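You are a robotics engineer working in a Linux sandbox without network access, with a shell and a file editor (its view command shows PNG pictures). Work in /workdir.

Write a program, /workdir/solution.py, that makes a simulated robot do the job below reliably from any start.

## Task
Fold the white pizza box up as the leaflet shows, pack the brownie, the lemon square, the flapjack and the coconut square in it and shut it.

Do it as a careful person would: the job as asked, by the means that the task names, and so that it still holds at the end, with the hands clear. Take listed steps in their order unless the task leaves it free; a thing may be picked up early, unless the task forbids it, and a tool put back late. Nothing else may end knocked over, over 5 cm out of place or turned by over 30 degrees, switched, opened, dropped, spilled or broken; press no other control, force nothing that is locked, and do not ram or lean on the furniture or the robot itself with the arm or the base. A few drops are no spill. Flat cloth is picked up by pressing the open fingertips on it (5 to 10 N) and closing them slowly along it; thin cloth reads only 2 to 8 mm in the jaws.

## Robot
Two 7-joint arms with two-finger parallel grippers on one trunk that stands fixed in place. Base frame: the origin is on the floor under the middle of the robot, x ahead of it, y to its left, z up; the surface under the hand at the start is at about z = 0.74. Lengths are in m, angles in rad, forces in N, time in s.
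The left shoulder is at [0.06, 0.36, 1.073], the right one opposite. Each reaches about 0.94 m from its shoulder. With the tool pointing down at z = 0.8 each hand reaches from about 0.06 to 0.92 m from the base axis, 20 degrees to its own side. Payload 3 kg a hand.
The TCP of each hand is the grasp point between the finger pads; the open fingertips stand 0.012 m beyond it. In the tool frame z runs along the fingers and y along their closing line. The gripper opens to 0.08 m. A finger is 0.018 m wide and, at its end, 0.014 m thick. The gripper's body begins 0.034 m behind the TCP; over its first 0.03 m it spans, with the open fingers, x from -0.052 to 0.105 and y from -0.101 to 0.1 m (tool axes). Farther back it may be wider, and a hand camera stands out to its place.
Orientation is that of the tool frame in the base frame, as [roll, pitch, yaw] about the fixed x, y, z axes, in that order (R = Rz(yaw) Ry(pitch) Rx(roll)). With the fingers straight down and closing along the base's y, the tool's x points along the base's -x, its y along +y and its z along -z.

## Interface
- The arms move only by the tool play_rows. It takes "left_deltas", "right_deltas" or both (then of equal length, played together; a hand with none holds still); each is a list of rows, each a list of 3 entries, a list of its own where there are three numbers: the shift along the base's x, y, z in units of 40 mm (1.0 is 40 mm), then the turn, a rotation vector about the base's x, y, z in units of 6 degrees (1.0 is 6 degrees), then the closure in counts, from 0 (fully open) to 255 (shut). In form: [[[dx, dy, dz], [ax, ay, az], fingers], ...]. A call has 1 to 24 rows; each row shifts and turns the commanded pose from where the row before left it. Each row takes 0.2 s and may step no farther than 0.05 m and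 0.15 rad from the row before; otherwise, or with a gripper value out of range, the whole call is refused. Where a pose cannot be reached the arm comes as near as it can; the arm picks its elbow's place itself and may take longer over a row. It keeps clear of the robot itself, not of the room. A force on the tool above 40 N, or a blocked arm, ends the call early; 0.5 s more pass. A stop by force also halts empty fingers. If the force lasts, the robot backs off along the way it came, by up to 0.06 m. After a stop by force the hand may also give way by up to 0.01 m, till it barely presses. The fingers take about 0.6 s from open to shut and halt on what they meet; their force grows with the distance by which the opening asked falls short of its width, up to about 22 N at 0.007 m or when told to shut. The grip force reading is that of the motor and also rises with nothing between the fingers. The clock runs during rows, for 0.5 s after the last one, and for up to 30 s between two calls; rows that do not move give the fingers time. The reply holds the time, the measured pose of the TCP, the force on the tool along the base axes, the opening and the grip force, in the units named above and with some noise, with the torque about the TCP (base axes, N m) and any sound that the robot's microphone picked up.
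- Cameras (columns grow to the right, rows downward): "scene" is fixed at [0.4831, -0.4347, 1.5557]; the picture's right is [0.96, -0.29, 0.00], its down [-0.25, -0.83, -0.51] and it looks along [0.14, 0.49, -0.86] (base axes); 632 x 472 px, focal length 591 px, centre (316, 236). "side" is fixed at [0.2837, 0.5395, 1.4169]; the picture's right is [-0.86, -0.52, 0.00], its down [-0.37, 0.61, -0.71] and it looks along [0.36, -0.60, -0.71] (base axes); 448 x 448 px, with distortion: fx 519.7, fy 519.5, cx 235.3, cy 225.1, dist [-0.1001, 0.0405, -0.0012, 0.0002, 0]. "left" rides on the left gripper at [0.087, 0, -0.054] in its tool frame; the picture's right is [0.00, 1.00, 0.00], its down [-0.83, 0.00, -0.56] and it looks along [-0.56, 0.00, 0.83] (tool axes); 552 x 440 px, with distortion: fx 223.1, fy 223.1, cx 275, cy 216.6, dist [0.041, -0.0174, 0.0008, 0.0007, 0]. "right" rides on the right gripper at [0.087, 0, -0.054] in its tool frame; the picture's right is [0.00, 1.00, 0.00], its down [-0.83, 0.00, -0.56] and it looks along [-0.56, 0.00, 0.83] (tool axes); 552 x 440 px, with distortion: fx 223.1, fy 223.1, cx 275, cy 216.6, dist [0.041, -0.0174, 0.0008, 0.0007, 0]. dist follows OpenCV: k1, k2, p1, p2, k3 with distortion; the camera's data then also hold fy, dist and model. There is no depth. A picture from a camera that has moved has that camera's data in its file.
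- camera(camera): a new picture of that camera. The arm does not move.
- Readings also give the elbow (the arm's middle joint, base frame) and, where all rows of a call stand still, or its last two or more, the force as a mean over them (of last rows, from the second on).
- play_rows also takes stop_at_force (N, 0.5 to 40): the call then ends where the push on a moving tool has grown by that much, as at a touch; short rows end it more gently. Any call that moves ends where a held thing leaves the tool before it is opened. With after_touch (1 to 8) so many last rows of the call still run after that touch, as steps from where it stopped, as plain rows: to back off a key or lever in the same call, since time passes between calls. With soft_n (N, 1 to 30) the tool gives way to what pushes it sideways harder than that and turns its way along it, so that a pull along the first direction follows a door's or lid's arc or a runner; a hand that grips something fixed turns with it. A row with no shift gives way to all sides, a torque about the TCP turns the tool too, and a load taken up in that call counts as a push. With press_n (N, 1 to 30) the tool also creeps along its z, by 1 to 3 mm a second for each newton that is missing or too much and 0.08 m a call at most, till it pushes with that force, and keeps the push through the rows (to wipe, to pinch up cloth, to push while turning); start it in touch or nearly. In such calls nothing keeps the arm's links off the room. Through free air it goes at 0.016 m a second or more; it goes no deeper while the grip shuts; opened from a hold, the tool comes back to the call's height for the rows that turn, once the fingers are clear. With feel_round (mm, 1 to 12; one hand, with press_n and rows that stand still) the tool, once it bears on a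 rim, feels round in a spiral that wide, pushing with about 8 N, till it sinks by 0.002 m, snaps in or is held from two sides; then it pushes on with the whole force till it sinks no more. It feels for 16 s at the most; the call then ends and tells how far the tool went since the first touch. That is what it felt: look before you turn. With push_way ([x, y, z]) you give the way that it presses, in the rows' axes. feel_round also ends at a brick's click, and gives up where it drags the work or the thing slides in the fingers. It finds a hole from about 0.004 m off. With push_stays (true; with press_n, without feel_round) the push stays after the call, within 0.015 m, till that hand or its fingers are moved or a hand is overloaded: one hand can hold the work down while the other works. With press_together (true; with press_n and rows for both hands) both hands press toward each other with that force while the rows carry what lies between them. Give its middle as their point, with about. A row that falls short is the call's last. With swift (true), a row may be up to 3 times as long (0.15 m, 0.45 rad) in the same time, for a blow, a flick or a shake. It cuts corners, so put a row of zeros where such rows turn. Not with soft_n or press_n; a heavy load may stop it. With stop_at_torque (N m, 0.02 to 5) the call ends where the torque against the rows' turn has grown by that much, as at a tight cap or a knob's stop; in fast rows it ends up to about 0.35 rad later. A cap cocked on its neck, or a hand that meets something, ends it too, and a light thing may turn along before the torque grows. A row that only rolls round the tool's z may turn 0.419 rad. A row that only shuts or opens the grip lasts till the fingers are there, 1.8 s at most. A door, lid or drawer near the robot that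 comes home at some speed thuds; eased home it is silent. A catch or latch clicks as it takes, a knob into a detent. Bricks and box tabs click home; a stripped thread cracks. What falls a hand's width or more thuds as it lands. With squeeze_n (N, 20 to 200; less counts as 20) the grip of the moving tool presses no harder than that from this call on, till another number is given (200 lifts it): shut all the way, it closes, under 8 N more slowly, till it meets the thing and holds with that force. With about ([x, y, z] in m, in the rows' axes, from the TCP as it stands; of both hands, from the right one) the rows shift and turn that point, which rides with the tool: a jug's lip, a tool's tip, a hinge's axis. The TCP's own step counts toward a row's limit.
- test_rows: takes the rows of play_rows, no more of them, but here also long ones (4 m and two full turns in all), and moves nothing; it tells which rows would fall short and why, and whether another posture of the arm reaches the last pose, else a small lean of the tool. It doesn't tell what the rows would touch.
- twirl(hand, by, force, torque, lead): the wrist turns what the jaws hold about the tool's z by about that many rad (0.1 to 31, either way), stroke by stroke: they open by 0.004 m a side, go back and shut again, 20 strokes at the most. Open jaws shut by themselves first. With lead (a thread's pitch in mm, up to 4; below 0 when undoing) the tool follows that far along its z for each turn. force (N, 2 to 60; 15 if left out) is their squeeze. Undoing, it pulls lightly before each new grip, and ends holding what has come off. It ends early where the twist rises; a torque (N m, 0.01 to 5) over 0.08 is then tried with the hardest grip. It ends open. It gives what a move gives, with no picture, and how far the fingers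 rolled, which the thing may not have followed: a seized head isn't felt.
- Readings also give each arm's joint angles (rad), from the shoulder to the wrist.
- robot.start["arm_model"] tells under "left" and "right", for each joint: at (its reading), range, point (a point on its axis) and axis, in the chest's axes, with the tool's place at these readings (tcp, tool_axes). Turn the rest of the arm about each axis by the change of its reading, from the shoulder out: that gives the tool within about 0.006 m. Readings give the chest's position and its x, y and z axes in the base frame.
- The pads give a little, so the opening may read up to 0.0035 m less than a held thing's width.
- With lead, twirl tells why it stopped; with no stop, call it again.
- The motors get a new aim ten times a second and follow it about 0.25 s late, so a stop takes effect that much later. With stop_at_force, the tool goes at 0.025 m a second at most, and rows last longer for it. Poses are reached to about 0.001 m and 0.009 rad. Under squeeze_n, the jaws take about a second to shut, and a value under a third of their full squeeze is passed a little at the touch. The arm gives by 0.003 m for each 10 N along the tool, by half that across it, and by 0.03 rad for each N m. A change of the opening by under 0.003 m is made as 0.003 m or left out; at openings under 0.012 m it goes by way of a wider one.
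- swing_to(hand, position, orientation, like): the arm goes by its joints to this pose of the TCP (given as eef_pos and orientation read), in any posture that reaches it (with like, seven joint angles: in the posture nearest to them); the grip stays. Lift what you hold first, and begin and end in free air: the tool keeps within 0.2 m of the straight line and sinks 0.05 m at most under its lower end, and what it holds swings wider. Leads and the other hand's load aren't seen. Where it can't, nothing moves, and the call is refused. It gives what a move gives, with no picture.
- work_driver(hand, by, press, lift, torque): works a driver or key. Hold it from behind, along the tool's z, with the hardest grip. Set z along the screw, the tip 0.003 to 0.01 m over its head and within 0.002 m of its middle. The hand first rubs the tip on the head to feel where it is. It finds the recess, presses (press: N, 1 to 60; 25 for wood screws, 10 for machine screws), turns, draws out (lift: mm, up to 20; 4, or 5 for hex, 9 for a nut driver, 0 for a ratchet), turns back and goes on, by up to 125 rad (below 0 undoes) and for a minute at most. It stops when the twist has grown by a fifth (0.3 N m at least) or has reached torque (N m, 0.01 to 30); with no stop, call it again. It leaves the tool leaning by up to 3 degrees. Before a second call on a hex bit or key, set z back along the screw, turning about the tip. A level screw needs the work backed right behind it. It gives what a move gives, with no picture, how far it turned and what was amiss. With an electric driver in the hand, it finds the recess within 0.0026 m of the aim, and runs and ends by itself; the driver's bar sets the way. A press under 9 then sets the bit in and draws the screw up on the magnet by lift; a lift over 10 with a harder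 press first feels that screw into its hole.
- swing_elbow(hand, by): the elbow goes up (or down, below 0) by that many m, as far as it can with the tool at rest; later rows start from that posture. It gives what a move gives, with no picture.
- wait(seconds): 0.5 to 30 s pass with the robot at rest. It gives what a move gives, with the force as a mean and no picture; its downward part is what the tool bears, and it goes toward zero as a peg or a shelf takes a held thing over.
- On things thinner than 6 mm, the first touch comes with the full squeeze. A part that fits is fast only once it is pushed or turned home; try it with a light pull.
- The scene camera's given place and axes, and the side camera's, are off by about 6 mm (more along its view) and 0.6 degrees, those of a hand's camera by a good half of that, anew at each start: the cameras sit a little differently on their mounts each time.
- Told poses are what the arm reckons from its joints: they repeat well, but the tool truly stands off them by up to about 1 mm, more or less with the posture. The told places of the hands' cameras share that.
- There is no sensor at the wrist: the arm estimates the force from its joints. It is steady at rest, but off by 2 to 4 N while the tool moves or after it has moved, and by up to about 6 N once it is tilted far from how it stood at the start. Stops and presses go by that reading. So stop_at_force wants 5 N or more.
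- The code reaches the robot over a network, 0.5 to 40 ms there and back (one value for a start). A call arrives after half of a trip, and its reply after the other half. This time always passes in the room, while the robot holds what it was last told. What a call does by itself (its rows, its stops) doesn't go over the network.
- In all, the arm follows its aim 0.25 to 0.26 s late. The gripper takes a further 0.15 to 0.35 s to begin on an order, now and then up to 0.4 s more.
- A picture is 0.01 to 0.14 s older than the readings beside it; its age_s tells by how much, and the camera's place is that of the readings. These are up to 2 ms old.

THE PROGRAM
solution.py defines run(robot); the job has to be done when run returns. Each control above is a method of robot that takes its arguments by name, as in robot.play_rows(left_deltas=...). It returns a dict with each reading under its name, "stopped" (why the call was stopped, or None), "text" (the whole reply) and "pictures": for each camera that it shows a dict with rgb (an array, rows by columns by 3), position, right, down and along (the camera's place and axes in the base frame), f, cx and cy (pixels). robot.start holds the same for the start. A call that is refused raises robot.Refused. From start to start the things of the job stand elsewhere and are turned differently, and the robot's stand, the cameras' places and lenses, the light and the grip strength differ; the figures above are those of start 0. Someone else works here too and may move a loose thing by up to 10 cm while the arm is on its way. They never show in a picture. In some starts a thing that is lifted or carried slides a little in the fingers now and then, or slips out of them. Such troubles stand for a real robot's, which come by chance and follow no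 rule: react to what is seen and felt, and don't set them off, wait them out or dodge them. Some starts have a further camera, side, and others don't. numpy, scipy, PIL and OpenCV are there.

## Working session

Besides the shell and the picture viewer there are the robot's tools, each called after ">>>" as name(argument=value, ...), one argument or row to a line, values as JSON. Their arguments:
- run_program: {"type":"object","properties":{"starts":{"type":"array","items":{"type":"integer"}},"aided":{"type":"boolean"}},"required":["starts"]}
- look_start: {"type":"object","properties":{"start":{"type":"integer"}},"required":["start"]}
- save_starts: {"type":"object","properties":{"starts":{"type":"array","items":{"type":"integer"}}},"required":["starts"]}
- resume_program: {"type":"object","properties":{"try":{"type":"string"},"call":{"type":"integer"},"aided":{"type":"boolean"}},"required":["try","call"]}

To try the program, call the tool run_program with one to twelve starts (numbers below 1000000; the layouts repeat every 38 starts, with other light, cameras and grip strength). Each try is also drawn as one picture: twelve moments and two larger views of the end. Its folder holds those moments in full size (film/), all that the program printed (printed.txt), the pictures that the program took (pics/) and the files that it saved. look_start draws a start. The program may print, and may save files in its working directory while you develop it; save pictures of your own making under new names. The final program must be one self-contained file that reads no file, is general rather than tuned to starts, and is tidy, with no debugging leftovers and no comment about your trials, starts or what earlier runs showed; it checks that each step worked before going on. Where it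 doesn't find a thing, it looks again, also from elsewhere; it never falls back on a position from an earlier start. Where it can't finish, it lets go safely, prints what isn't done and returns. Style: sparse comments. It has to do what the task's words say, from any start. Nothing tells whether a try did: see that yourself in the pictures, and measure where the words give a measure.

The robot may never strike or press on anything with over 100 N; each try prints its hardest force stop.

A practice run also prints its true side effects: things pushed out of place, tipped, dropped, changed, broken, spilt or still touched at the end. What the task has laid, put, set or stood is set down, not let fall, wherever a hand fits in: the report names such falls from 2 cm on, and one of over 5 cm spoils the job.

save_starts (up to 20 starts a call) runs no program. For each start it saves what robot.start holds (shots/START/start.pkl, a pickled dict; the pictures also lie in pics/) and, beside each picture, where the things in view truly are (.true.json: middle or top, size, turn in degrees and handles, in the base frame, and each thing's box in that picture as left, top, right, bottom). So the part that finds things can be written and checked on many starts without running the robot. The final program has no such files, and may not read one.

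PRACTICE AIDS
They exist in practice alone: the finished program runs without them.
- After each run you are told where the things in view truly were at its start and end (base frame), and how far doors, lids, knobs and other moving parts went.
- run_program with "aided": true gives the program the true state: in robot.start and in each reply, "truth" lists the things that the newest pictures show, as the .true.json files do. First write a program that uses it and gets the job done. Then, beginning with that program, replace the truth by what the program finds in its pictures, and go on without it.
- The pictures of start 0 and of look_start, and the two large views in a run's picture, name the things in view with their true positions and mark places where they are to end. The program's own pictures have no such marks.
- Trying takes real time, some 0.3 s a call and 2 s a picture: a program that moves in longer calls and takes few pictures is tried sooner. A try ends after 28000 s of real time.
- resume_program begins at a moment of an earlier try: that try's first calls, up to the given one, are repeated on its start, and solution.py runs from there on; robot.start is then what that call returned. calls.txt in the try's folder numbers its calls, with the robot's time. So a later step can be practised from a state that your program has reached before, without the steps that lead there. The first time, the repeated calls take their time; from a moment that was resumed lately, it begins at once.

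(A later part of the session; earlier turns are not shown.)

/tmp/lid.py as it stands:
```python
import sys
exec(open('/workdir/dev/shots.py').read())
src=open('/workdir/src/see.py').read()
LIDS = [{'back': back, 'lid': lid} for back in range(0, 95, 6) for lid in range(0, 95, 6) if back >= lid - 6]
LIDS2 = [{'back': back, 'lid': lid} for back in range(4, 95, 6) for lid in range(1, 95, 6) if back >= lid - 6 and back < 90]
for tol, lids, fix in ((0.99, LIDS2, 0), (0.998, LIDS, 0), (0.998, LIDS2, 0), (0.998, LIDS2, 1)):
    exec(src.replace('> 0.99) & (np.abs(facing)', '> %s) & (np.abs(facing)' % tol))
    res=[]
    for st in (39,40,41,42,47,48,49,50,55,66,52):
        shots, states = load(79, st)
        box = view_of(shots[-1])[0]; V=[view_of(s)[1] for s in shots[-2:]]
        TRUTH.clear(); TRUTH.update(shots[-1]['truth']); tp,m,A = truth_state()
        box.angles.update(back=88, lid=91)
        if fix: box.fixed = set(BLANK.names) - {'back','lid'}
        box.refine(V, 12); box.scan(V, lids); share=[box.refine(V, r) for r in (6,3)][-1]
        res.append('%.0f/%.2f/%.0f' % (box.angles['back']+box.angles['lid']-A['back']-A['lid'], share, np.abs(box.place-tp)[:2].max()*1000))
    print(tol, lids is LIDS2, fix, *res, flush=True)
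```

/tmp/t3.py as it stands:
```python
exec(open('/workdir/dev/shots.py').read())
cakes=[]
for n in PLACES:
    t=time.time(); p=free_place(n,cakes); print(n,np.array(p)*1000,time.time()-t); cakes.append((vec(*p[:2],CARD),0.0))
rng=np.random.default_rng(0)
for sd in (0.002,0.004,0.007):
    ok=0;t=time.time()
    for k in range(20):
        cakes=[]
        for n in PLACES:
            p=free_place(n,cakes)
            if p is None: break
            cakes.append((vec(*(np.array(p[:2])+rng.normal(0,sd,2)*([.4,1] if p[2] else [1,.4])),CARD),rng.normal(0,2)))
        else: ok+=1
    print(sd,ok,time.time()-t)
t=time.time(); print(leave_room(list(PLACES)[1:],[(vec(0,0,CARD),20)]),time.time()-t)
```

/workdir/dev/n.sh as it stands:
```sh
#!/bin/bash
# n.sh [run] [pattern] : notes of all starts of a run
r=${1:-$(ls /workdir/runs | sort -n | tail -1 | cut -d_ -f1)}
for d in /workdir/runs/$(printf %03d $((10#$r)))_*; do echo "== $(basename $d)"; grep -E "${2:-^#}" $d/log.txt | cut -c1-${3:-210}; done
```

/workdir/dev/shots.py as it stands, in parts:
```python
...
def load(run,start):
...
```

```bash
cd /workdir; cat src/lid.py src/shut.py src/debug.py src/aid.py; cat dev/c.sh dev/f.sh; cat dev/shots.py; cat /tmp/mv.py
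```

```text
RIMS = {'near wing': Panel(-0.077, -0.24, -EX, 0.04), 'far wing': Panel(0.077, -0.24, EX, 0.04),
        'flap': Panel(0.0, -0.2976, -EY, 0.04)}
SWING = 38
LID_HOLDER = vec(0, -0.168, 0.014), posture(EY, EY, 15), counts(0.056)


def swung(name, angle):
    """The pose of the hand that holds a side wall, with the box swung up about the crease of a wing or the flap."""
    panel, wing = RIMS[name], name != 'flap'
    grip = vec(0.0822 if name == 'near wing' else -0.0822, -0.035, 0.028)
    pivot = panel.crease + (0.006 * panel.out - CARD / 2 * EZ if wing else 0)
    axis = np.cross(EZ, panel.out)
    return pivot + turn(axis, angle) @ (grip - pivot), turn(axis, angle if wing else angle / 3) @ posture(EY)


def bend_poses(name):
    """Where the hand that holds a wing or the flap down and the one that takes a side wall begin."""
    panel, wing = RIMS[name], name != 'flap'
    foot = 0.0145 if wing else 0.0093
    stand = panel.crease + (0.023 - foot) * panel.out + (0.0095 + foot * sin(15)) * EZ
    return {BACK: (stand, posture(-EY, panel.out, 15), SHUT if wing else counts(0.05)), FRONT: (*swung(name, 0), counts(0.03))}


def bend_rim(hands, name):
    """Starts the fold of a wing or the flap: it is held flat while the box is swung up about its crease."""
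    hands.travel(bend_poses(name), height=0.09)
    hold_down(hands, BACK, 26)
    take_card(hands, {FRONT: swung(name, 0)})
    try:
        hands.follow(FRONT, [swung(name, angle) for angle in np.linspace(0, SWING, 11)])
        hands.wait(1.0)
        note(hands, 'bent')
        hands.follow(FRONT, [swung(name, angle) for angle in np.linspace(SWING, 18, 4)])
    finally:
        hands.shift(BACK, 0.04 * EZ, step=0.01)
        hands.follow(FRONT, [swung(name, angle) for angle in (13, 8, 4, 1, 0)] + [(*swung(name, 0), counts(0.04))])


def rim_pose(name, angle, gap=0.0):
    """The pose that has a finger behind the free edge of a wing or the flap at `angle`."""
    panel, wing = RIMS[name], name != 'flap'
    aside = turn(EX, wing * np.interp(angle, [30, 100], [8, 15]))
    lean = np.interp(angle, [20, 50, 100, 160], [8, 15, 15, 5])
    corner = panel.point(angle, panel.length, CARD / 2) - 0.008 * panel.way(max(angle, 90 - lean)) - 0.026 * wing * EY
    corner += (gap - np.interp(angle, [90, 130], [0.003, 0])) * panel.out - np.interp(angle, [100, 160], [0, 0.004]) * EZ
    corner[2] = max(corner[2], 0.002 + 0.018 * sin(lean))
    return (corner + (-0.037 if wing else 0.009) * aside @ panel.way(-lean), aside @ posture(-EY, panel.out, lean),
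            counts(0.074 if wing else 0.05))


def fold_rim(hands, name, top):
    """Folds a started wing or flap over, while the other hand holds the lid flat."""
    hands.travel({BACK: rim_pose(name, 17, 0.014), FRONT: LID_HOLDER}, height=0.09)
    hold_down(hands, FRONT, 26)
    hands.follow(BACK, [rim_pose(name, 17, 0.005), rim_pose(name, 17), rim_pose(name, 21, -0.001)]
                 + [rim_pose(name, angle) for angle in np.linspace(27, top, int(top / 10))])
    hands.wait(1.5)
    note(hands, 'pressed')
    hands.follow(BACK, [rim_pose(name, angle, 0.003) for angle in np.linspace(top, top * 0.45, 4)[1:]]
                 + [(rim_pose(name, top * 0.4, 0.003)[0] + 0.05 * EZ,)])
    hands.follow(FRONT, [LID_HOLDER], step=0.01)


def behind(y, z, lean):
    """The pose that has the front corners of the back hand's fingertips at (y, z)."""
    return vec(0, y, z) - 0.009 * vec(0, cos(lean), sin(lean)), posture(-EY, -EY, lean), counts(0.06)


def before(y, z, lean):
    """The pose that has the inner corners of the front hand's fingertips at (y, z)."""
    return vec(0, y, z) + 0.009 * vec(0, cos(lean), -sin(lean)), posture(EY, EY, lean), counts(0.06)


def astride(lean):
    """The back hand's pose with its fingers on the box's back corner and its body over the lid."""
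    along, ahead = vec(0, sin(lean), cos(lean)), vec(0, cos(lean), -sin(lean))
    return vec(0, -0.0865, 0.0505) - 0.041 * along - 0.009 * ahead, posture(-EY, EY, lean)


def under_lid(angle, radius=0.194):
    return behind(-0.0867 - radius * cos(angle), radius * sin(angle), np.interp(angle, [8, 19, 50], [25, 40, 50]))


DOWN_THE_LID = [(-0.084, 0.15, 50), (-0.086, 0.115, 42), (-0.101, 0.095, 25), (-0.101, 0.036, 25)]


def stand_lid(hands, first):
    """Gets behind the lid, which rests above the angle `first`, and pushes the back wall upright."""
    hands.travel({BACK: under_lid(first, 0.245)}, height=0.23)
    hands.follow(BACK, [under_lid(first + 1, 0.205)] + [under_lid(angle) for angle in np.linspace(first + 6, 90, (96 - first) // 7)])
    note(hands, 'upright')
    hands.follow(BACK, [behind(*place) for place in DOWN_THE_LID], step=0.015)
    note(hands, 'back wall')


def raise_lid(hands, top=65):
    """Breaks the back crease in, so that the lid stays half raised."""
    hinge, wing, wall = vec(0, -0.0867, CARD / 2), vec(-0.0755, -0.24, 0.026), vec(0.0822, 0.052, 0.032)
    hands.travel({BACK: (wing, posture(-EY), counts(0.03)), FRONT: (wall, posture(EY, EY, 15), counts(0.03))})
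    take_card(hands, {BACK: (wing, None), FRONT: (wall, None)})
    hands.shift(FRONT, -0.004 * EZ)

    def pose(angle):
        return hinge + turn(-EX, angle) @ (wing - hinge), turn(-EX, angle / 3) @ posture(-EY)

    hands.follow(BACK, [pose(angle) for angle in np.linspace(0, top, 12)] + [pose(top)] * 4)
    note(hands, 'raised')
    hands.follow(BACK, [pose(angle) for angle in np.linspace(top, 33, 4)] + [(*pose(33), counts(0.03))])
    hands.shift(BACK, vec(0, 0.01, 0.06))
    stand_lid(hands, 7)
    hands.wait(1.0)
    hands.follow(BACK, [behind(*place) for place in DOWN_THE_LID[::-1]] + [under_lid(angle) for angle in (85, 70, 55, 40)]
                 + [under_lid(33), under_lid(30, 0.25)], step=0.03)
    hands.follow(FRONT, [(wall, None, counts(0.04))])
    hands.shift(FRONT, 0.06 * EZ, free=True)
    note(hands, 'half raised')


def shut_lid(hands):
    hands.travel({FRONT: before(0.0836, 0.063, 40)}, height=0.1)
    hands.shift(FRONT, -0.010 * EZ)
    hands.shift(FRONT, -0.002 * EZ - 0.002 * EY)
    hands.press(FRONT, 20)
    stand_lid(hands, 30)
    hands.follow(BACK, [behind(-0.0865, 0.036, 20), behind(-0.0865, 0.036, 0), behind(-0.0865, 0.024, 0)], step=0.006)
    note(hands, 'half shut')
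    hands.follow(FRONT, [before(0.09, 0.064, 40), before(0.13, 0.08, 30), before(0.15, 0.09, 8)], step=0.01, free=True)
    note(hands, 'free')
    hands.follow(BACK, [astride(0)], step=0.005)
    note(hands, 'lower')
    hands.follow(FRONT, [before(0.125, 0.068, 8)], free=True)
    hands.follow(FRONT, [before(0.10, 0.068, 8), before(0.087, 0.062, 8)], step=0.006)
    note(hands, 'touched')
    hands.follow(FRONT, [before(0.0735, 0.057, 8)], step=0.005)
    note(hands, 'pushed')
    for lean, y in ((11, 0.0735), (17, 0.0735), (22, 0.077), (22, 0.095)):
        hands.play({BACK: [astride(lean)] * 3, FRONT: [before(y, 0.057, 8)] * 3})
        note(hands, 'tuck', lean)
    hands.follow(FRONT, [before(0.12, 0.09, 8)], step=0.02)
    hands.follow(BACK, [(astride(20)[0] + vec(0, -0.015, 0.015), astride(10)[1]), (vec(0, -0.17, 0.1), posture(-EY))], step=0.01)
    note(hands, 'back off')


def pat_lid(hands):
    """Presses a lid that has gone most of the way in down to level."""
    hands.travel({FRONT: (vec(0, 0.055, 0.145), posture(EY), counts(0.07))}, height=0.145)
    hands.touch(FRONT, -0.093 * EZ, force=10)
    if hands.at(FRONT)[0][2] > 0.056:
        raise Trouble('the lid does not go down')
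    hands.shift(FRONT, 0.06 * EZ, free=True)


import pickle
np.set_printoptions(precision=1, suppress=True, linewidth=200)
SHORT = {'lid flap':'flap','lid':'lid','right lid wing':'wingN','left lid wing':'wingF','right back ear':'bEN','left back ear':'bEF','right front ear':'fEN','left front ear':'fEF','inner wall':'inner','wall top':'top','front wall':'front','back wall':'back','right side':'sideN','left side':'sideF'}
LOOK = []
DEV = {}
LOG = open('log.txt', 'w', buffering=1)
def state(s, L=None):
    out = ''
    for t in (L or s.reply).get('truth', []):
        n = t['name'].replace('white pizza box','').strip()
        if n == '': out = 'box%s %d t%d '%(np.round(s.axes.T@(np.array(t['centre'])-s.origin)*1000).astype(int), t['yaw'], t['tilt']) + out
        elif n in SHORT and abs(t['now']) > 0.5: out += ('%s=%.'+str(DEV.get('digits',0))+'f ')%(SHORT[n], t['now'])
    return out
def _log(s, paths):
    import inspect
    L = s.reply
    who = [f.function for f in inspect.stack()[2:8] if f.function not in ('follow','shift','travel','play','run','<module>','_run_code','_run_module_as_main','touch')][:2]
    extra = [l for l in L['text'].split('\n') if l.split(':')[0] not in L and 'joints allow a turn' not in l]
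    snd = {k:v for k,v in L.items() if re.search('sound|heard|hear|short', k)}
    print(s.robot.n, '%.0fs'%L['t'], '/'.join(who), *['%s%s e%s F%s o%.1f'%(h[0].upper(), s.at(h)[0]*1000, (s.at(h)[0]-s.aim(h)[0])*1000, s.force(h), s.read(h,'opening')*1000) for h in paths], *['(%s z%.1f F%s)'%(h[0], s.at(h)[0][2]*1000, np.round(s.force(h)).astype(int)) for h in (FRONT,BACK) if h not in paths],
          ('TOUCH' if 'as was asked' in L['stopped'] else L['stopped'][:200]) if L['stopped'] else '', extra or '', snd or '', state(s), file=LOG)
Hands.log = _log
class Counted:
    def __init__(s, robot): s.r = robot; s.n = 0; s.start = robot.start; s.Refused = robot.Refused
    def __getattr__(s, k):
        def f(**kw):
            s.n += 1
            return getattr(s.r, k)(**kw)
        return f
def note(h, *a):
    if LOOK: snap(h, *LOOK)
    print('#', h.robot.n, *a, state(h), file=LOG)
def snap(h, *cams):
    for c in cams: r = h.robot.camera(camera=h.arm.get(c, c))
    if 'truth' in r: h.reply = dict(h.reply, truth=r['truth'])
    return r['pictures'][h.arm.get(c, c)]
def true_frame(h):
    t = [t for t in h.reply['truth'] if t['name'] == 'white pizza box'][0]
    yaw = (t['yaw'] + 360) % 360 - 180
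    mirrored = abs(yaw) > 90
    h.set_frame([*t['centre'][:2], 0.74], t['yaw'] if mirrored else yaw, mirrored)
def resume(robot):
    robot = Counted(robot)
    if 'left_opening' not in robot.start: robot.start = robot.wait(seconds=0.5)
    h = Hands(robot)
    if any(t["name"] == "white pizza box" for t in h.reply["truth"]): true_frame(h)
    for arm in h.aims:
        fz = h.reply[arm+'_force'][2]
        if fz > 7: h.aims[arm] = h.aims[arm][0]-GIVE*fz*EZ, h.aims[arm][1]
    return h
def guarded(f):
    def run(robot):
        import traceback
        h = resume(robot)
        try: f(h)
        except Exception: tb=traceback.format_exc(); print(re.findall(r'line (\d+), in (\w+)',tb)[1:], tb.split('\n')[-2], file=LOG); print(tb.split('\n')[-2])
        note(h, 'end')
    return run


import copy
NAMES={'lid flap':'flap','lid':'lid','right lid wing':'near wing','left lid wing':'far wing','right back ear':'near back ear','left back ear':'far back ear','right front ear':'near front ear','left front ear':'far front ear','inner wall':'inner','wall top':'top','front wall':'front','back wall':'back','right side':'near side','left side':'far side'}
TRUTH = {}
MODEL = {'left': {'at': [0.04625, 0.04328, 0.06248, 2.01586, -0.00227, 1.08263, 0.10926], 'range': [[-2.86234, 2.86234], [-1.72788, 1.72788], [-2.86234, 2.86234], [0.10472, 3.03687], [-2.86234, 2.86234], [-0.57596, 3.12414], [-3.64774, 2.07694]], 'point': [[0.06, 0.36, 0.0], [0.06, 0.36, 0.0], [0.0736, 0.3594, 0.3157], [0.1556, 0.3504, 0.3121], [0.5311, 0.3091, 0.2049], [0.5311, 0.3091, 0.2049], [0.6186, 0.2994, 0.0979]], 'axis': [[0.0, 0.0, -1.0], [0.0462, 0.9989, 0.0], [-0.0432, 0.002, -0.9991], [0.1085, 0.9941, -0.0027], [-0.8778, 0.0971, 0.4691], [0.1096, 0.994, -0.0007], [0.0002, 0.0007, 1.0]], 'slides': [False, False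, False, False, False, False, False], 'tcp': [0.6186, 0.2993, -0.0021], 'tool_axes': [[-1.0, 0.0006, 0.0002], [0.0006, 1.0, -0.0007], [-0.0002, -0.0007, -1.0]]}, 'right': {'at': [0.18064, -0.15917, 0.08482, 2.47261, 0.01937, 0.82781, 0.25272], 'range': [[-2.86234, 2.86234], [-1.72788, 1.72788], [-2.86234, 2.86234], [0.10472, 3.03687], [-2.86234, 2.86234], [-0.57596, 3.12414], [-3.64774, 2.07694]], 'point': [[0.06, -0.36, 0.0], [0.06, -0.36, 0.0], [0.0107, -0.369, 0.312], [0.0893, -0.3475, 0.325], [0.4168, -0.2616, 0.126], [0.4168, -0.2616, 0.126], [0.502, -0.2397, 0.0189]], 'axis': [[0.0, 0.0, 1.0], [-0.1797, 0.9837, 0.0], [-0.1559, -0.0285, 0.9874], [-0.2613, 0.9652, -0.0134], [0.7131, 0.1837, -0.6766], [-0.2487, 0.9686, 0.0008], [-0.0004, 0.0008, -1.0]], 'slides': [False, False, False, False, False, False, False], 'tcp': [0.502, -0.2396, -0.0811], 'tool_axes': [[-1.0, 0.0014, 0.0004], [0.0014, 1.0, 0.0008], [-0.0004, 0.0008, -1.0]]}}
def truth_state():
    b=TRUTH['white pizza box']; yaw=(b['yaw']+360)%360-180; m=abs(yaw)>90; A={}
    for n,t in TRUTH.items():
        k=NAMES.get(n.replace('white pizza box ',''))
        if k and m: k=k.replace('near','#').replace('far','near').replace('#','far')
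        if k: A[k]=t['now']
    return vec(*b['centre'][:2],b['yaw'] if m else yaw),m,A
def keep(**kw):
    with open('shots.pkl','ab') as f: pickle.dump(kw,f)
class DevJob(Job):
    rescue = False
    def __init__(s, robot):
        robot = Counted(robot)
        if 'left_opening' not in robot.start: robot.start = robot.wait(seconds=0.5)
        robot.start = dict(robot.start); robot.start.setdefault('arm_model', MODEL)
        Job.__init__(s, robot)
        for t in robot.start.get('truth', []): TRUTH[t['name']] = t
        h = s.hands
        for arm in h.aims:
            fz = h.reply[arm+'_force'][2]
            if fz > 7: h.aims[arm] = h.aims[arm][0]-GIVE*fz*EZ, h.aims[arm][1]
        camera = robot.camera
        def seen(**kw):
            r = camera(**kw)
            for t in r.get('truth', []): TRUTH[t['name']] = t
            p = r['pictures'][kw['camera']]
            import inspect
            keep(kind='shot', n=robot.n, cam=kw['camera'], pic={k:v for k,v in p.items() if k!='rgb'}, truth=dict(TRUTH), box=copy.deepcopy(vars(s.box)),
                 opening=h.reply.get(kw['camera']+'_opening'), tool={a: h.measured(a) for a in ('left','right')}, who=[f.function for f in inspect.stack()[1:8]])
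            if 'truth' in r: h.reply = dict(h.reply, truth=list(TRUTH.values()))
            return r
        robot.camera = seen
    def compare(s, tag, share):
        if TRUTH:
            tp, m, A = truth_state()
            e = (s.box.place - tp) * [1e3, 1e3, 1]
            bad = {k: '%.0f/%.0f' % (s.box.angles[k], v) for k, v in A.items() if abs(s.box.angles[k] - v) > 4}
            print('# %d %s %.0fs share %.2f err' % (s.robot.n, tag, s.hands.reply['t'], share), e, bad, [round(np.degrees(np.arcsin(arm_pose(MODEL[a], np.array(s.hands.reply[a+'_joint angles']))[2][2]))*(1 if a=='right' else -1)) for a in ('left','right')], file=LOG)
            if s.rescue and (np.abs(e).max() > 3 or m != s.box.mirrored):
                print('# RESCUE', file=LOG); s.box.place, s.box.mirrored = tp, m; s.box.angles.update({k: v*(abs(v)>3) for k, v in A.items()}); s.adopt()
        else: print('# %d %s %.0fs share %.2f' % (s.robot.n, tag, s.hands.reply['t'], share), s.box.place*[1e3,1e3,1], {k: round(v) for k, v in s.box.angles.items() if v}, file=LOG)
        keep(kind='state', n=s.robot.n, box=vars(s.box), cakes=s.room.cakes, low=np.packbits(s.room.low), unpacked=s.unpacked)
    def check_cake(s, name, misfit):
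        t = TRUTH.get(name)
        if not t: return
        p = s.box.to_work(vec(*t['centre']))*1000
        if misfit is None: print('# %d CAKE %s at' % (s.robot.n, name[:5]), p, 'tilt', t['tilt'], 'hand', *[s.hands.at(h)[0]*1000 for h in (FRONT,BACK) if s.hands.at(h)[0][2]<.15], file=LOG)
        else:
            foot, yaw = s.room.cakes[name]
            print('# %d CAKE %s at' % (s.robot.n, name[:5]), p, 'tilt', t['tilt'], 'err', (foot+0.011*EZ-vec(*t['centre']))*1000, round((yaw-t['yaw']+45)%90-45), 'misfit %.1f' % (misfit*1000), file=LOG)
        keep(kind='state', n=s.robot.n, box=vars(s.box), cakes=s.room.cakes, low=np.packbits(s.room.low), unpacked=s.unpacked)
    def find_blank(s):
        r = Job.find_blank(s); s.compare('BLANK', r); return r
    def look(s, *a, **k):
        r = Job.look(s, *a, **k); s.compare('LOOK %s' % [list(o[0])[0] for o in a], r); return r
    def restore(s, text):
        import base64, zlib
        d = pickle.loads(zlib.decompress(base64.b64decode(text)))
        vars(s.box).update(d['box']); s.room.cakes = d['cakes']; s.unpacked = d['unpacked']
        s.room.low = np.unpackbits(d['low'])[:s.room.low.size].reshape(s.room.low.shape) > 0; s.adopt()
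def guarded(f):
    def run(robot):
        import traceback
        j = DevJob(robot)
        try: f(j)
        except Exception: tb=traceback.format_exc(); print('# EXC', re.findall(r'line (\d+), in (\w+)',tb)[1:], tb.split('\n')[-2], file=LOG); print(tb.split('\n')[-2][:150])
        note(j.hands, 'end')
    return run
#!/bin/bash
/workdir/dev/n.sh "$1" "${2:-^# .*(CAKE|slide|grip|EXC|TROUBLE|pair)}" 200 | sed -E 's/ +/ /g; s/box\[.*//; s/\[ /[/g; s/ \]/]/g; s/([0-9]\.[0-9])[0-9]{2,}/\1/g'
#!/bin/bash
# f.sh RUN START FIRST LAST [width] [exclude]
awk -v a=$3 -v b=$4 '{n=($1=="#")?$2:$1} n+0>=a && n+0<=b' /workdir/runs/$(printf %03d $1)_start$2/log.txt | sed -E 's/ +/ /g; s/\[ /[/g; s/ \]/]/g; s/bE[NF]=[0-9]+ ?//g; s/fE[NF]=[0-9]+ ?//g; s/side[NF]=[0-9]+ ?//g' | grep -vE "${6:-pair|views_from|turns_at}" | cut -c1-${5:-200}
exec(open('/workdir/dev/vis.py').read().replace("'core see room fold lid shut plan'","'core see room fold lid shut pack plan'"))
import copy,os
LOG=sys.stdout
def load(run,start):
    d='/workdir/runs/%03d_start%s/'%(run,start); f=open(d+'shots.pkl','rb'); out=[]
    try:
        while 1: out.append(pickle.load(f))
    except EOFError: pass
    files=sorted(glob.glob(d+'pics/*.png')); shots=[s for s in out if s['kind']=='shot']
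    files=[x for x in files if not os.path.basename(x).startswith('000_')]
    assert len(files)==len(shots),(len(files),len(shots))
    for s,x in zip(shots,files): s['file']=x
    return shots,[s for s in out if s['kind']=='state']
def view_of(s):
    box=Box(); vars(box).update(copy.deepcopy(s['box']))
    pic=dict(s['pic'],rgb=cv2.imread(s['file'])[...,::-1].copy())
    v=View(pic,s['cam'],box.mounts[s['cam']],s['opening'])
    if s['cam'] in box.whites: v.set_white(box.whites[s['cam']])
    return box,v
def plan_rgb(v):
    return np.dstack([np.nan_to_num(plan_view(v,v.picture['rgb'][...,c].astype(float))) for c in (2,1,0)]).astype(np.uint8)
def chart_pic(room,box,V,stage,goal):
    ims=[plan_rgb(v) for v in V]
    im=np.where((GRID[...,1]>0)[...,None],*(ims if V[0].arm=='left' else ims[::-1])); im=np.where(im.sum(2,keepdims=True)==0,np.maximum(*ims),im).copy()
    k=4; im=cv2.resize(im,None,fx=k,fy=k,interpolation=cv2.INTER_CUBIC)
    for fld,col in ((room.to_any,(0,255,255)),(room.to_tall,(0,0,255)),(-room.to_edge,(255,0,0))):
        m=cv2.resize((fld<0).astype(np.uint8),None,fx=k,fy=k,interpolation=cv2.INTER_NEAREST)
        cv2.drawContours(im,cv2.findContours(m,cv2.RETR_LIST,cv2.CHAIN_APPROX_NONE)[0],-1,col,1)
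    for pts,col in ((stage.high,(255,0,255)),(stage.low,(0,0,0)),(box.outline(),(0,160,0)),(stage.spots,(255,0,0))):
        for p in box.to_base(pts,goal): c=((p[:2]-GRID[0,0])/STEP+.5)*k; cv2.circle(im,(int(c[1]),int(c[0])),2,col,-1)
    return im[::-1,::-1][200:900,400:1600]
_a=open('/workdir/src/aid.py').read()
exec(_a[_a.index('NAMES='):_a.index('def keep')])
import pickle,glob,numpy as np
for d in sorted(glob.glob('/workdir/runs/'+__import__('sys').argv[1]+'*')):
    try: f=open(d+'/shots.pkl','rb')
    except OSError: continue
    last={}
    try:
        while 1:
            x=pickle.load(f)
            if x['kind']!='shot': continue
            for n,t in x['truth'].items():
                if 'centre' not in t or ('pizza box' in n): continue
                c=np.array(t['centre'])
                if n in last and np.linalg.norm(c-last[n])>0.012 and c[2]<0.765 and last[n][2]<0.765 and 'move_cake' not in x['who'][:3]: print(d[-11:],x['n'],n,last[n],c,x['who'][:4])
                last[n]=c
    except EOFError: pass
```

```bash
cd /workdir; ls runs | tail -20; dev/c.sh 081 '^# .*(EXC|LOST|TROUBLE|blocked|room|grip|CAKE|slide)' | sed -n '/start63/,$p' | cut -c1-220 | head -60; cat shots/25/pics/000_scene.true.json | python3 -c "
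import json,sys
d=json.load(sys.stdin)
for t in (d if isinstance(d,list) else d.get('things',d)):
    if 'pizza box ' not in t['name']: print({k:t[k] for k in t if k in ('name','centre','size','yaw','top')})
"
```

```text
074_start40
075_start40
076_start40
077_start40
078_start40
079_start39
079_start40
079_start41
079_start42
079_start47
079_start48
079_start49
079_start50
079_start52
079_start55
079_start63
079_start66
080_start39
081_start52
081_start63
== 081_start63
# 30 room [616.4 -67.2 12.1] [608. -126. 8.] [-12. 12.] 4 
# 41 room [607.9 -124.6 7.9] [608. -126. 8.] [12. 12.] 4 
# 132 room [609.1 -124.5 8.] [608. -30. 0.] [-24.3 20.] 4 
# 144 room [607.1 -30.2 -0.] [608. -30. 0.] [16. 20.] 4 
# 179 room [607.6 -30. -0.9] [552. -78. 0.] [2.2 20.] 4 
# 192 room [552.9 -77.8 -0.1] [560. -30. 4.] [-8. 20.] 4 
# 204 room [560.6 -29.7 3.9] [552. -70. 0.] [20. 20.] 4 
# 261 room [559.1 -25.7 3.5] [572. -214. 8.] [-8. 15.6] 4 
# 275 room [572.2 -214.6 7.5] [568. -214. 8.] [13.4 16.] 4 
# 302 CAKE brown at [249.6 244.3 19.] tilt 0 err [3.6 -0.4 -2.] 0 misfit 1.0
# 305 CAKE brown at [249.6 244.3 19.] tilt 0 err [-1.4 -0.5 1.8] -1 misfit 1.4
# 307 grip brownie front hand -1 0 [10. -50. 1000.] 
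# 314 slide [-2. 3.] 
# 314 CAKE brown at [249.6 244.3 30.] tilt 0 hand [248. 244.1 28.9]
# 321 TROUBLE left hand out of reach, approached as far as the arm can: row 21 (row 21: the arm is stretched; short by 0.0 m and 0.07 rad) 
# 359 CAKE brown at [250.8 242.9 19.] tilt 0 err [3.6 -0.3 -2.] -1 misfit 0.7
# 362 CAKE brown at [250.8 242.9 19.] tilt 0 err [-1.4 -0.5 1.6] -1 misfit 1.5
# 364 grip brownie front hand -2 0 [10. -50. 1000.] 
# 371 slide [-3. 2.] 
# 371 CAKE brown at [250.7 241.9 30.] tilt 0 hand [250. 242.2 28.7]
# 377 TROUBLE left hand out of reach, approached as far as the arm can: row 21 (row 21: the arm is stretched; short by 0.0 m and 0.07 rad) 
# 417 CAKE brown at [252. 243.7 19.] tilt 0 err [4. -1. -2.] 0 misfit 0.8
# 420 CAKE brown at [252. 243.7 19.] tilt 0 err [-1.3 -1.1 1.7] 0 misfit 1.5
# 422 grip brownie front hand -3 0 [10. -50. 1000.] 
# 429 slide [-1. 2.] 
# 429 CAKE brown at [252.8 242.6 30.] tilt 1 hand [250.8 243.1 28.9]
# 435 TROUBLE left hand out of reach, approached as far as the arm can: row 21 (row 21: the arm is stretched; short by 0.01 m and 0.0 rad) 
# 474 CAKE brown at [251.4 243. 19.] tilt 0 err [3.7 -0.6 -2.] 0 misfit 0.9
# 477 CAKE brown at [251.4 243. 19.] tilt 0 err [-1.6 -0.6 1.7] 0 misfit 1.3
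# 479 grip brownie front hand -4 0 [10. -50. 1000.] 
# 486 slide [-4. 3.] 
# 486 CAKE brown at [251.4 243. 30.] tilt 0 hand [249.7 242.9 28.4]
# 492 TROUBLE left hand out of reach, approached as far as the arm can: row 21 (row 21: the arm is stretched; short by 0.0 m and 0.07 rad) 
# 531 CAKE brown at [253.1 243.4 19.] tilt 0 err [4. -0.7 -2.] -1 misfit 0.7
# 534 CAKE brown at [253.1 243.4 19.] tilt 0 err [-1.3 -0.7 1.5] -1 misfit 1.4
# 536 grip brownie front hand -4 0 [10. -50. 1000.] 
# 543 slide [-1. 1.] 
# 543 CAKE brown at [252.9 242.4 30.] tilt 0 hand [251.8 242.7 28.2]
# 549 TROUBLE left hand out of reach, approached as far as the arm can: row 21 (row 21: the arm is stretched; short by 0.01 m and 0.0 rad) 
# 588 CAKE brown at [252.8 242.7 19.] tilt 0 err [4.2 -0.4 -2.] -1 misfit 0.8
# 591 CAKE brown at [252.8 242.7 19.] tilt 0 err [-1.4 -0.3 1.9] -1 misfit 1.5
# 593 grip brownie front hand -5 0 [10. -50. 1000.] 
# 600 slide [-2. 3.] 
# 600 CAKE brown at [252.8 242.7 30.] tilt 0 hand [251.2 243.1 29.3]
# 606 TROUBLE left hand out of reach, approached as far as the arm can: row 21 (row 21: the arm is stretched; short by 0.0 m and 0.07 rad) 
# 639 CAKE brown at [252. 242.6 19.] tilt 0 err [4.5 -0.6 -2.] -1 misfit 0.7
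# 642 CAKE brown at [252. 242.6 19.] tilt 0 err [-0.8 -0.4 1.5] 0 misfit 1.3
# 644 grip brownie front hand -5 0 [10. -50. 1000.] 
# 651 slide [-3. 2.] 
# 651 CAKE brown at [252. 242.6 30.] tilt 0 hand [250.9 242.4 28.8]
# 657 TROUBLE left hand out of reach, approached as far as the arm can: row 21 (row 21: the arm is stretched; short by 0.0 m and 0.07 rad) 
# 695 CAKE brown at [250.6 242.7 19.] tilt 0 err [3.8 -0.8 -2.] -1 misfit 0.8
# 698 CAKE brown at [250.6 242.7 19.] tilt 0 err [-0.8 -0.5 1.3] -1 misfit 1.3
# 700 grip brownie front hand -5 0 [10. -50. 1000.] 
# 707 slide [-3. 2.] 
# 707 CAKE brown at [251.4 241.6 30.] tilt 0 hand [249.9 242. 28.]
# 713 TROUBLE left hand out of reach, approached as far as the arm can: row 21 (row 21: the arm is stretched; short by 0.0 m and 0.07 rad) 
# EXC [('1858', 'run'), ('1778', 'fold'), ('1733', 'pack'), ('1558', 'tries')] <run_path>.Trouble: the brownie is not in the box
{'name': 'white pizza box', 'centre': [0.617, -0.068, 0.742], 'size': [0.163, 0.173, 0.003], 'yaw': -167.0}
{'name': 'brownie', 'centre': [0.788, 0.06, 0.759], 'size': [0.048, 0.048, 0.022], 'yaw': -83.0}
{'name': 'lemon square', 'centre': [0.8, -0.021, 0.759], 'size': [0.048, 0.048, 0.022], 'yaw': -79.0}
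{'name': 'flapjack', 'centre': [0.813, -0.102, 0.759], 'size': [0.048, 0.048, 0.022], 'yaw': -84.0}
{'name': 'coconut square', 'centre': [0.825, -0.183, 0.759], 'size': [0.048, 0.048, 0.022], 'yaw': -81.0}
{'name': 'blue lolly stick', 'centre': [0.613, 0.227, 0.797], 'size': [0.045, 0.044, 0.097], 'yaw': -90.0}
{'name': 'purple lolly stick', 'centre': [0.688, 0.227, 0.797], 'size': [0.045, 0.044, 0.097], 'yaw': -90.0}
{'name': 'orange lolly stick', 'centre': [0.613, 0.303, 0.797], 'size': [0.045, 0.044, 0.097], 'yaw': -90.0}
{'name': 'yellow lolly stick', 'centre': [0.688, 0.303, 0.797], 'size': [0.045, 0.044, 0.097], 'yaw': -90.0}
```

```bash
cd /workdir; ls runs/081_start63; ls runs/081_start63/film | head -20
```

```text
calls.txt
film
film.png
log.txt
pics
printed.txt
shots.pkl
solution.py
00_0s.png
01_43s.png
02_69s.png
03_110s.png
04_160s.png
05_202s.png
06_284s.png
07_361s.png
08_501s.png
09_690s.png
10_767s.png
11_866s.png
```

View /workdir/runs/081_start63/film/08_501s.png

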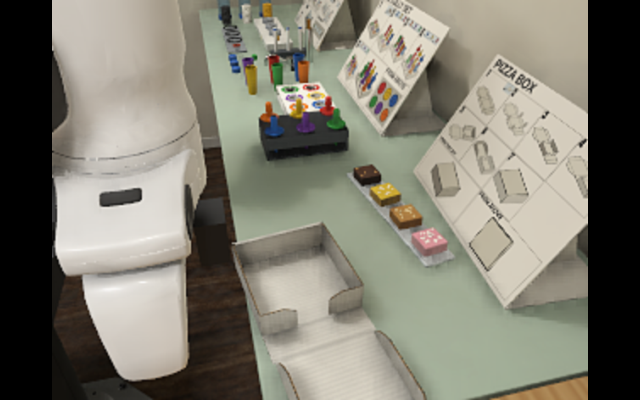

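```bash
cd /workdir; sed -n 275,322p runs/081_start63/calls.txt | cut -c1-200
```

```text
275 496.7 s camera
276 501.1 s play_rows
277 501.2 s test_rows
278 501.2 s test_rows
279 501.2 s test_rows
280 501.2 s test_rows
281 501.2 s test_rows
282 501.2 s test_rows
283 501.2 s test_rows
284 501.3 s test_rows
285 501.3 s test_rows
286 501.3 s test_rows
287 501.3 s test_rows
288 501.3 s test_rows
289 501.3 s test_rows
290 501.3 s test_rows
291 501.4 s test_rows
292 501.4 s test_rows
293 501.4 s test_rows
294 501.4 s test_rows
295 501.4 s test_rows
296 501.4 s test_rows
297 501.4 s test_rows
298 501.5 s test_rows
299 501.5 s test_rows
300 501.5 s test_rows
301 504.2 s play_rows
302 504.2 s camera
303 504.4 s test_rows
304 505.9 s play_rows
305 505.9 s camera
306 506.2 s test_rows
307 506.9 s play_rows
308 508.0 s play_rows
309 509.2 s play_rows
310 510.2 s wait
311 511.2 s wait
312 512.3 s play_rows
313 513.3 s wait
314 513.3 s camera
315 518.2 s play_rows
316 522.5 s play_rows
317 523.6 s play_rows
318 526.7 s play_rows
319 527.6 s play_rows
320 528.8 s play_rows
321 529.9 s play_rows
322 531.2 s play_rows
```

```bash
cd /workdir; ls -lt dev | head -30; ls -lt /tmp/*.py | head -20; ls runs | sed 's/_start.*//' | uniq -c | awk '$1>5'
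```

```text
total 104
-rw-r--r-- 1 agent agent 2040 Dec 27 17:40 shots.py
-rwxr-xr-x 1 agent agent  339 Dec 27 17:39 f.sh
-rwxr-xr-x 1 agent agent  174 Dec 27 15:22 c.sh
-rwxr-xr-x 1 agent agent  308 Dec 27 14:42 ll.sh
-rwxr-xr-x 1 agent agent  354 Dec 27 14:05 l.sh
-rw-r--r-- 1 agent agent 1889 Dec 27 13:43 t3.py
-rw-r--r-- 1 agent agent 1617 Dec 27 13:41 dry.py
-rw-r--r-- 1 agent agent 1115 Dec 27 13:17 places.txt
-rwxr-xr-x 1 agent agent  265 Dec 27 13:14 n.sh
-rwxr-xr-x 1 agent agent  766 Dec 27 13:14 mk.sh
-rw-r--r-- 1 agent agent  300 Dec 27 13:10 t4.py
-rw-r--r-- 1 agent agent 2728 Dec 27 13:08 vis.py
-rw-r--r-- 1 agent agent  150 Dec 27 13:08 vis_head.py
-rw-r--r-- 1 agent agent  907 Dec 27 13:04 t2.py
-rw-r--r-- 1 agent agent  389 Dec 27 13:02 t1.py
-rw-r--r-- 1 agent agent 1660 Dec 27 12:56 t_col.py
-rw-r--r-- 1 agent agent  499 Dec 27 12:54 t_plan.py
-rw-r--r-- 1 agent agent 1128 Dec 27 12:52 t_outline.py
-rw-r--r-- 1 agent agent 2302 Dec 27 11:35 lid_old.py
-rwxr-xr-x 1 agent agent  187 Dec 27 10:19 log.sh
-rw-r--r-- 1 agent agent 5364 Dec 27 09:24 base2.py
-rw-r--r-- 1 agent agent 2647 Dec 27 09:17 base1.py
-rw-r--r-- 1 agent agent 1295 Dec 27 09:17 last.py
-rw-r--r-- 1 agent agent 1514 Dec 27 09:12 ortho.py
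-rw-r--r-- 1 agent agent 1244 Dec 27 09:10 base0.py
-rw-r--r-- 1 agent agent  672 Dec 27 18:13 /tmp/mv.py
-rw-r--r-- 1 agent agent 1152 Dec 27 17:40 /tmp/lid.py
-rw-r--r-- 1 agent agent  840 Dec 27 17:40 /tmp/ov.py
-rw-r--r-- 1 agent agent   34 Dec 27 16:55 /tmp/full.py
-rw-r--r-- 1 agent agent  534 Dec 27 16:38 /tmp/t.py
-rw-r--r-- 1 agent agent  662 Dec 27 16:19 /tmp/t3.py
-rw-r--r-- 1 agent agent  642 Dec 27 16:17 /tmp/t2.py
-rw-r--r-- 1 agent agent  123 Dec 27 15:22 /tmp/p1.py
-rw-r--r-- 1 agent agent  966 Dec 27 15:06 /tmp/b2.py
-rw-r--r-- 1 agent agent 1080 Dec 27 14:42 /tmp/b1.py
      6 058
      6 066
      6 069
      6 071
     12 079
```

```bash
cd /workdir; cat dev/vis.py; cat dev/dry.py; cat dev/t3.py; cat dev/places.txt | head -50; ls runs | sed 's/_start.*//' | uniq -c | awk '$1>2'
```

```text
import pickle,time,sys,glob
def note(*a): pass
exec(''.join(open('/workdir/src/%s.py'%f).read() for f in 'core see room fold lid shut plan'.split()))
np.set_printoptions(precision=1,suppress=True,linewidth=200)
NAMES={'lid flap':'flap','lid':'lid','right lid wing':'near wing','left lid wing':'far wing','right back ear':'near back ear','left back ear':'far back ear','right front ear':'near front ear','left front ear':'far front ear','inner wall':'inner','wall top':'top','front wall':'front','back wall':'back','right side':'near side','left side':'far side'}
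def truth_of(shots):
    T={}
    for s in shots:
        for t in s['truth']: T[t['name']]=t
    b=T['white pizza box']; yaw=(b['yaw']+360)%360-180; m=abs(yaw)>90
    A={}
    for n,t in T.items():
        k=NAMES.get(n.replace('white pizza box ',''))
        if k and m: k=k.replace('near','#').replace('far','near').replace('#','far')
        if k: A[k]=t['now']
    return vec(*b['centre'][:2],b['yaw'] if m else yaw),m,A,T
def draw(box,views,fn='/workdir/pics/v.png',k=1.5,card=False,cols=2):
    ims=[]
    for v in views:
        im=np.dstack([v.card*255]*3).astype(np.uint8) if card else v.picture['rgb'][...,::-1]
        im=cv2.resize(im,None,fx=k,fy=k,interpolation=cv2.INTER_CUBIC)
        for p in box.edges(v,BLANK.fold(box.angles))[2]: cv2.circle(im,tuple(np.round(((p+.5)*k-.5)*8).astype(int)),8,(0,0,255),-1,cv2.LINE_AA,3)
        ims.append(cv2.rotate(im,cv2.ROTATE_180)[int(60*k):])
    while len(ims)%cols: ims.append(ims[0]*0)
    cv2.imwrite(fn,np.vstack([np.hstack(ims[i:i+cols]) for i in range(0,len(ims),cols)]))
def calibrated(S):
    box=Box(); S0=[s for s in S[:7] if s['cam']!='scene']
    V=[View(s['pic'],s['cam'],box.mounts[s['cam']]) for s in S0]
    t=time.time(); box.search(V[:2],np.arange(-90,90,3),(False,True)); coarse=box.place.copy(); t1=time.time()-t
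    box.learn_white(V)
    q=[box.refine(V[:2],8),box.refine(V,14,True),box.refine(V,6,True),box.refine(V,3,True)]
    tp,m,A,T=truth_of(S[:7])
    print('coarse',(coarse-tp)*[1e3,1e3,1],'fine',(box.place-tp)*[1e3,1e3,1],m==box.mirrored,np.round(np.array(q)*100),'t %.1f %.1f'%(t1,time.time()-t-t1),[ (v*[1e3,1e3,1e3,57,57,57]) for v in box.mounts.values()])
    return box,V

def saved(st):
    import json
    s=pickle.load(open(f'/workdir/shots/{st}/start.pkl','rb')); T={}
    for f in glob.glob(f'/workdir/shots/{st}/pics/*.true.json'):
        j=json.load(open(f)); j=j if isinstance(j,list) else j.get('things',j)
        for t in j: T[t['name']]=t
    tp,m,A,_=truth_of([dict(truth=list(T.values()))])
    box=Box(); box.place,box.mirrored=tp,m
    V=[View(s['pictures'][arm],arm,np.zeros(6)) for arm in ('left','right')]
    box.learn_white(V)
    return box,V,T
import inspect
class Dry(Hands):
    def __init__(s, real):
        vars(s).update(vars(real)); s.real=dict(real.aims); s.aims=dict(real.aims); s.grips=dict(real.grips); s.bad=[]; s.reply=dict(real.reply,heard='click click')
    def measured(s,arm): return s.aims[arm]
    def force(s,hand): return vec(0,0,10)
    def read(s,hand,what): return .052
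    def press(s,*a): pass
    def wait(s,*a): pass
    def play(s,paths,step=.045,**kw):
        tr={s.arm[h]:s.track(h,p,.045) for h,p in paths.items()}; n=max(map(len,tr.values())); kw={}; end={}
        for arm in ('left','right'):
            rows=tr.get(arm,[(*s.aims[arm],s.grips[arm])]); rows=rows+rows[-1:]*(n-len(rows)); end[arm]=rows[-1]
            rows=[rows[i] for i in np.unique(np.linspace(0,n-1,min(n,8)).astype(int))]
            here=s.aims[arm]; rows=[(here[0]+vec(0,.1*(1 if arm=='left' else -1),.1),here[1],0),(*here,0)]+rows
            s.aims[arm]=s.real[arm]; kw[arm+'_deltas']=s.deltas(arm,rows)
        moved=max(np.linalg.norm(np.array([r[0] for r in v[2:]])) for v in kw.values())
        t=s.robot.test_rows(**kw)['text'] if moved>.4 else ''
        for arm in end: s.aims[arm]=end[arm][:2]; s.grips[arm]=end[arm][2]
        if 'fall short' in t:
            f=[f for f in inspect.stack()[1:8] if f.function not in ('follow','shift','travel','play')][0]
            s.bad.append('%s:%d%s%s'%(s.tag,f.lineno,'' if 'other arm' in t else '!',re.findall(r'short by 0\.0*(\d+)',t)[-1:]))
            print("#   ",s.tag,f.lineno,n,re.sub(r"; another.*|No other.*","",t.replace("\n"," "))[:330],file=LOG)
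        return False
def note(*a): pass
exec(open('/workdir/dev/vis.py').read())
def synthetic(T,box):
    L=np.array(T['blue lolly stick']['centre'][:2]) if 'blue lolly stick' in T else vec(.613,.227)
    X,Y=GRID[...,0],GRID[...,1]
    table=(X>L[0]-.123)&(X<1.15)
    C=np.array([T[n]['centre'][:2] for n in CAKE_COLOURS]); c=C.mean(0); u=(C[0]-C[3])/np.linalg.norm(C[0]-C[3])
    low=(np.abs((GRID-c)@u)<.165)&(np.abs((GRID-c)@vec(-u[1],u[0]))<.035)
    tall=((X>L[0]-.028)&(X<L[0]+.18)&(Y>L[1]-.022))|((X>c[0]+.06)&(np.abs(Y-c[1])<.2))
    r=Room(); r.to_edge,r.to_any,r.to_tall=-distances(table),distances(low|tall),distances(tall)
    return r,L
for st in (1,2,3,9,11,12,17,21,24,25,35):
    box,V,T=saved(st)
    if not all(n in T for n in CAKE_COLOURS): print(st,'no truth'); continue
    r,L=synthetic(T,box); out=[]; t=time.time()
    first=Stage(list(ear_poses(-1,-1,True).items()),[(0.01,.06)]).margins(r,box,box.place[None,:2],box.place[2])[0]
    out.append('%s first %d'%(np.round(box.place*[1e3,1e3,1]).astype(int),first*1e3))
    box.angles['near back ear']=92
    for k,(stage,nxt) in enumerate(((TRAY,NEAR_RIM),(NEAR_RIM,FAR_RIM),(FAR_RIM,PACKING),(PACKING,None))):
        g,m=best_place(r,box,stage,nxt); p=stage.margins(r,box,box.place[None,:2],box.place[2])[0]
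        if p<min(m-.004,.012) or abs(box.place[2]-g[2])>5:
            H=WALL_HANDLE if k else EAR_HANDLE
            w=way_to(r,box,g,H); box.place=g; out.append('%s %d w%d'%(np.round(g*[1e3,1e3,1]).astype(int),m*1e3,1e3*min(H.margins(r,box,q[None,:2],q[2])[0] for q in w)))
        else: out.append('stay %d'%(p*1e3))
        box.angles.update({'near side': 90, 'far side': 90, 'front': 90, 'top': 80, 'inner': 100, 'near front ear': 90, 'far front ear': 90,'far back ear':90})
        if k==2: box.angles.update({'near wing':90,'far wing':90,'flap':60})
    print(st,' | '.join(out).replace('  ',' ').replace('  ',' '))
print(time.time()-t)
[(0.602, 0.075, -11.0, False), (0.644, 0.006, 6.0, False), (0.686, 0.015, 12.0, False), (0.629, -0.181, -8.0, False), (0.633, 0.098, -32.0, False), (0.642, -0.058, 3.0, False), (0.642, -0.022, 13.0, False), (0.578, 0.056, 5.0, False), (0.665, 0.03, -10.0, False), (0.596, -0.155, -23.0, False), (0.618, 0.069, 7.0, False), (0.609, -0.023, 2.0, True), (0.67, 0.044, -6.0, False), (0.615, 0.084, -3.0, False), (0.621, -0.019, -12.0, False), (0.57, 0.03, -26.0, False), (0.615, 0.062, -13.0, False), (0.642, 0.058, 7.0, False), (0.549, 0.034, 4.0, False), (0.627, -0.068, -23.0, False), (0.645, -0.042, -16.0, False), (0.559, -0.015, -3.0, False), (0.662, 0.076, 0.0, False), (0.576, 0.027, -21.0, False), (0.593, -0.075, -10.0, False), (0.617, -0.068, 13.0, False), (0.586, -0.096, -8.0, False), (0.604, -0.005, -12.0, False), (0.6, -0.016, -6.0, True), (0.607, 0.027, -1.0, False), (0.598, -0.03, 7.0, False), (0.619, 0.076, -22.0, False), (0.585, -0.038, -17.0, False), (0.603, -0.066, -5.0, False), (0.574, 0.095, -3.0, False), (0.567, 0.127, -11.0, False), (0.598, -0.018, 2.0, False), (0.556, 0.006, 8.0, False)]      3 016
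      3 046
      5 049
      4 052
      3 056
      6 058
      6 066
      6 069
      6 071
     12 079
```

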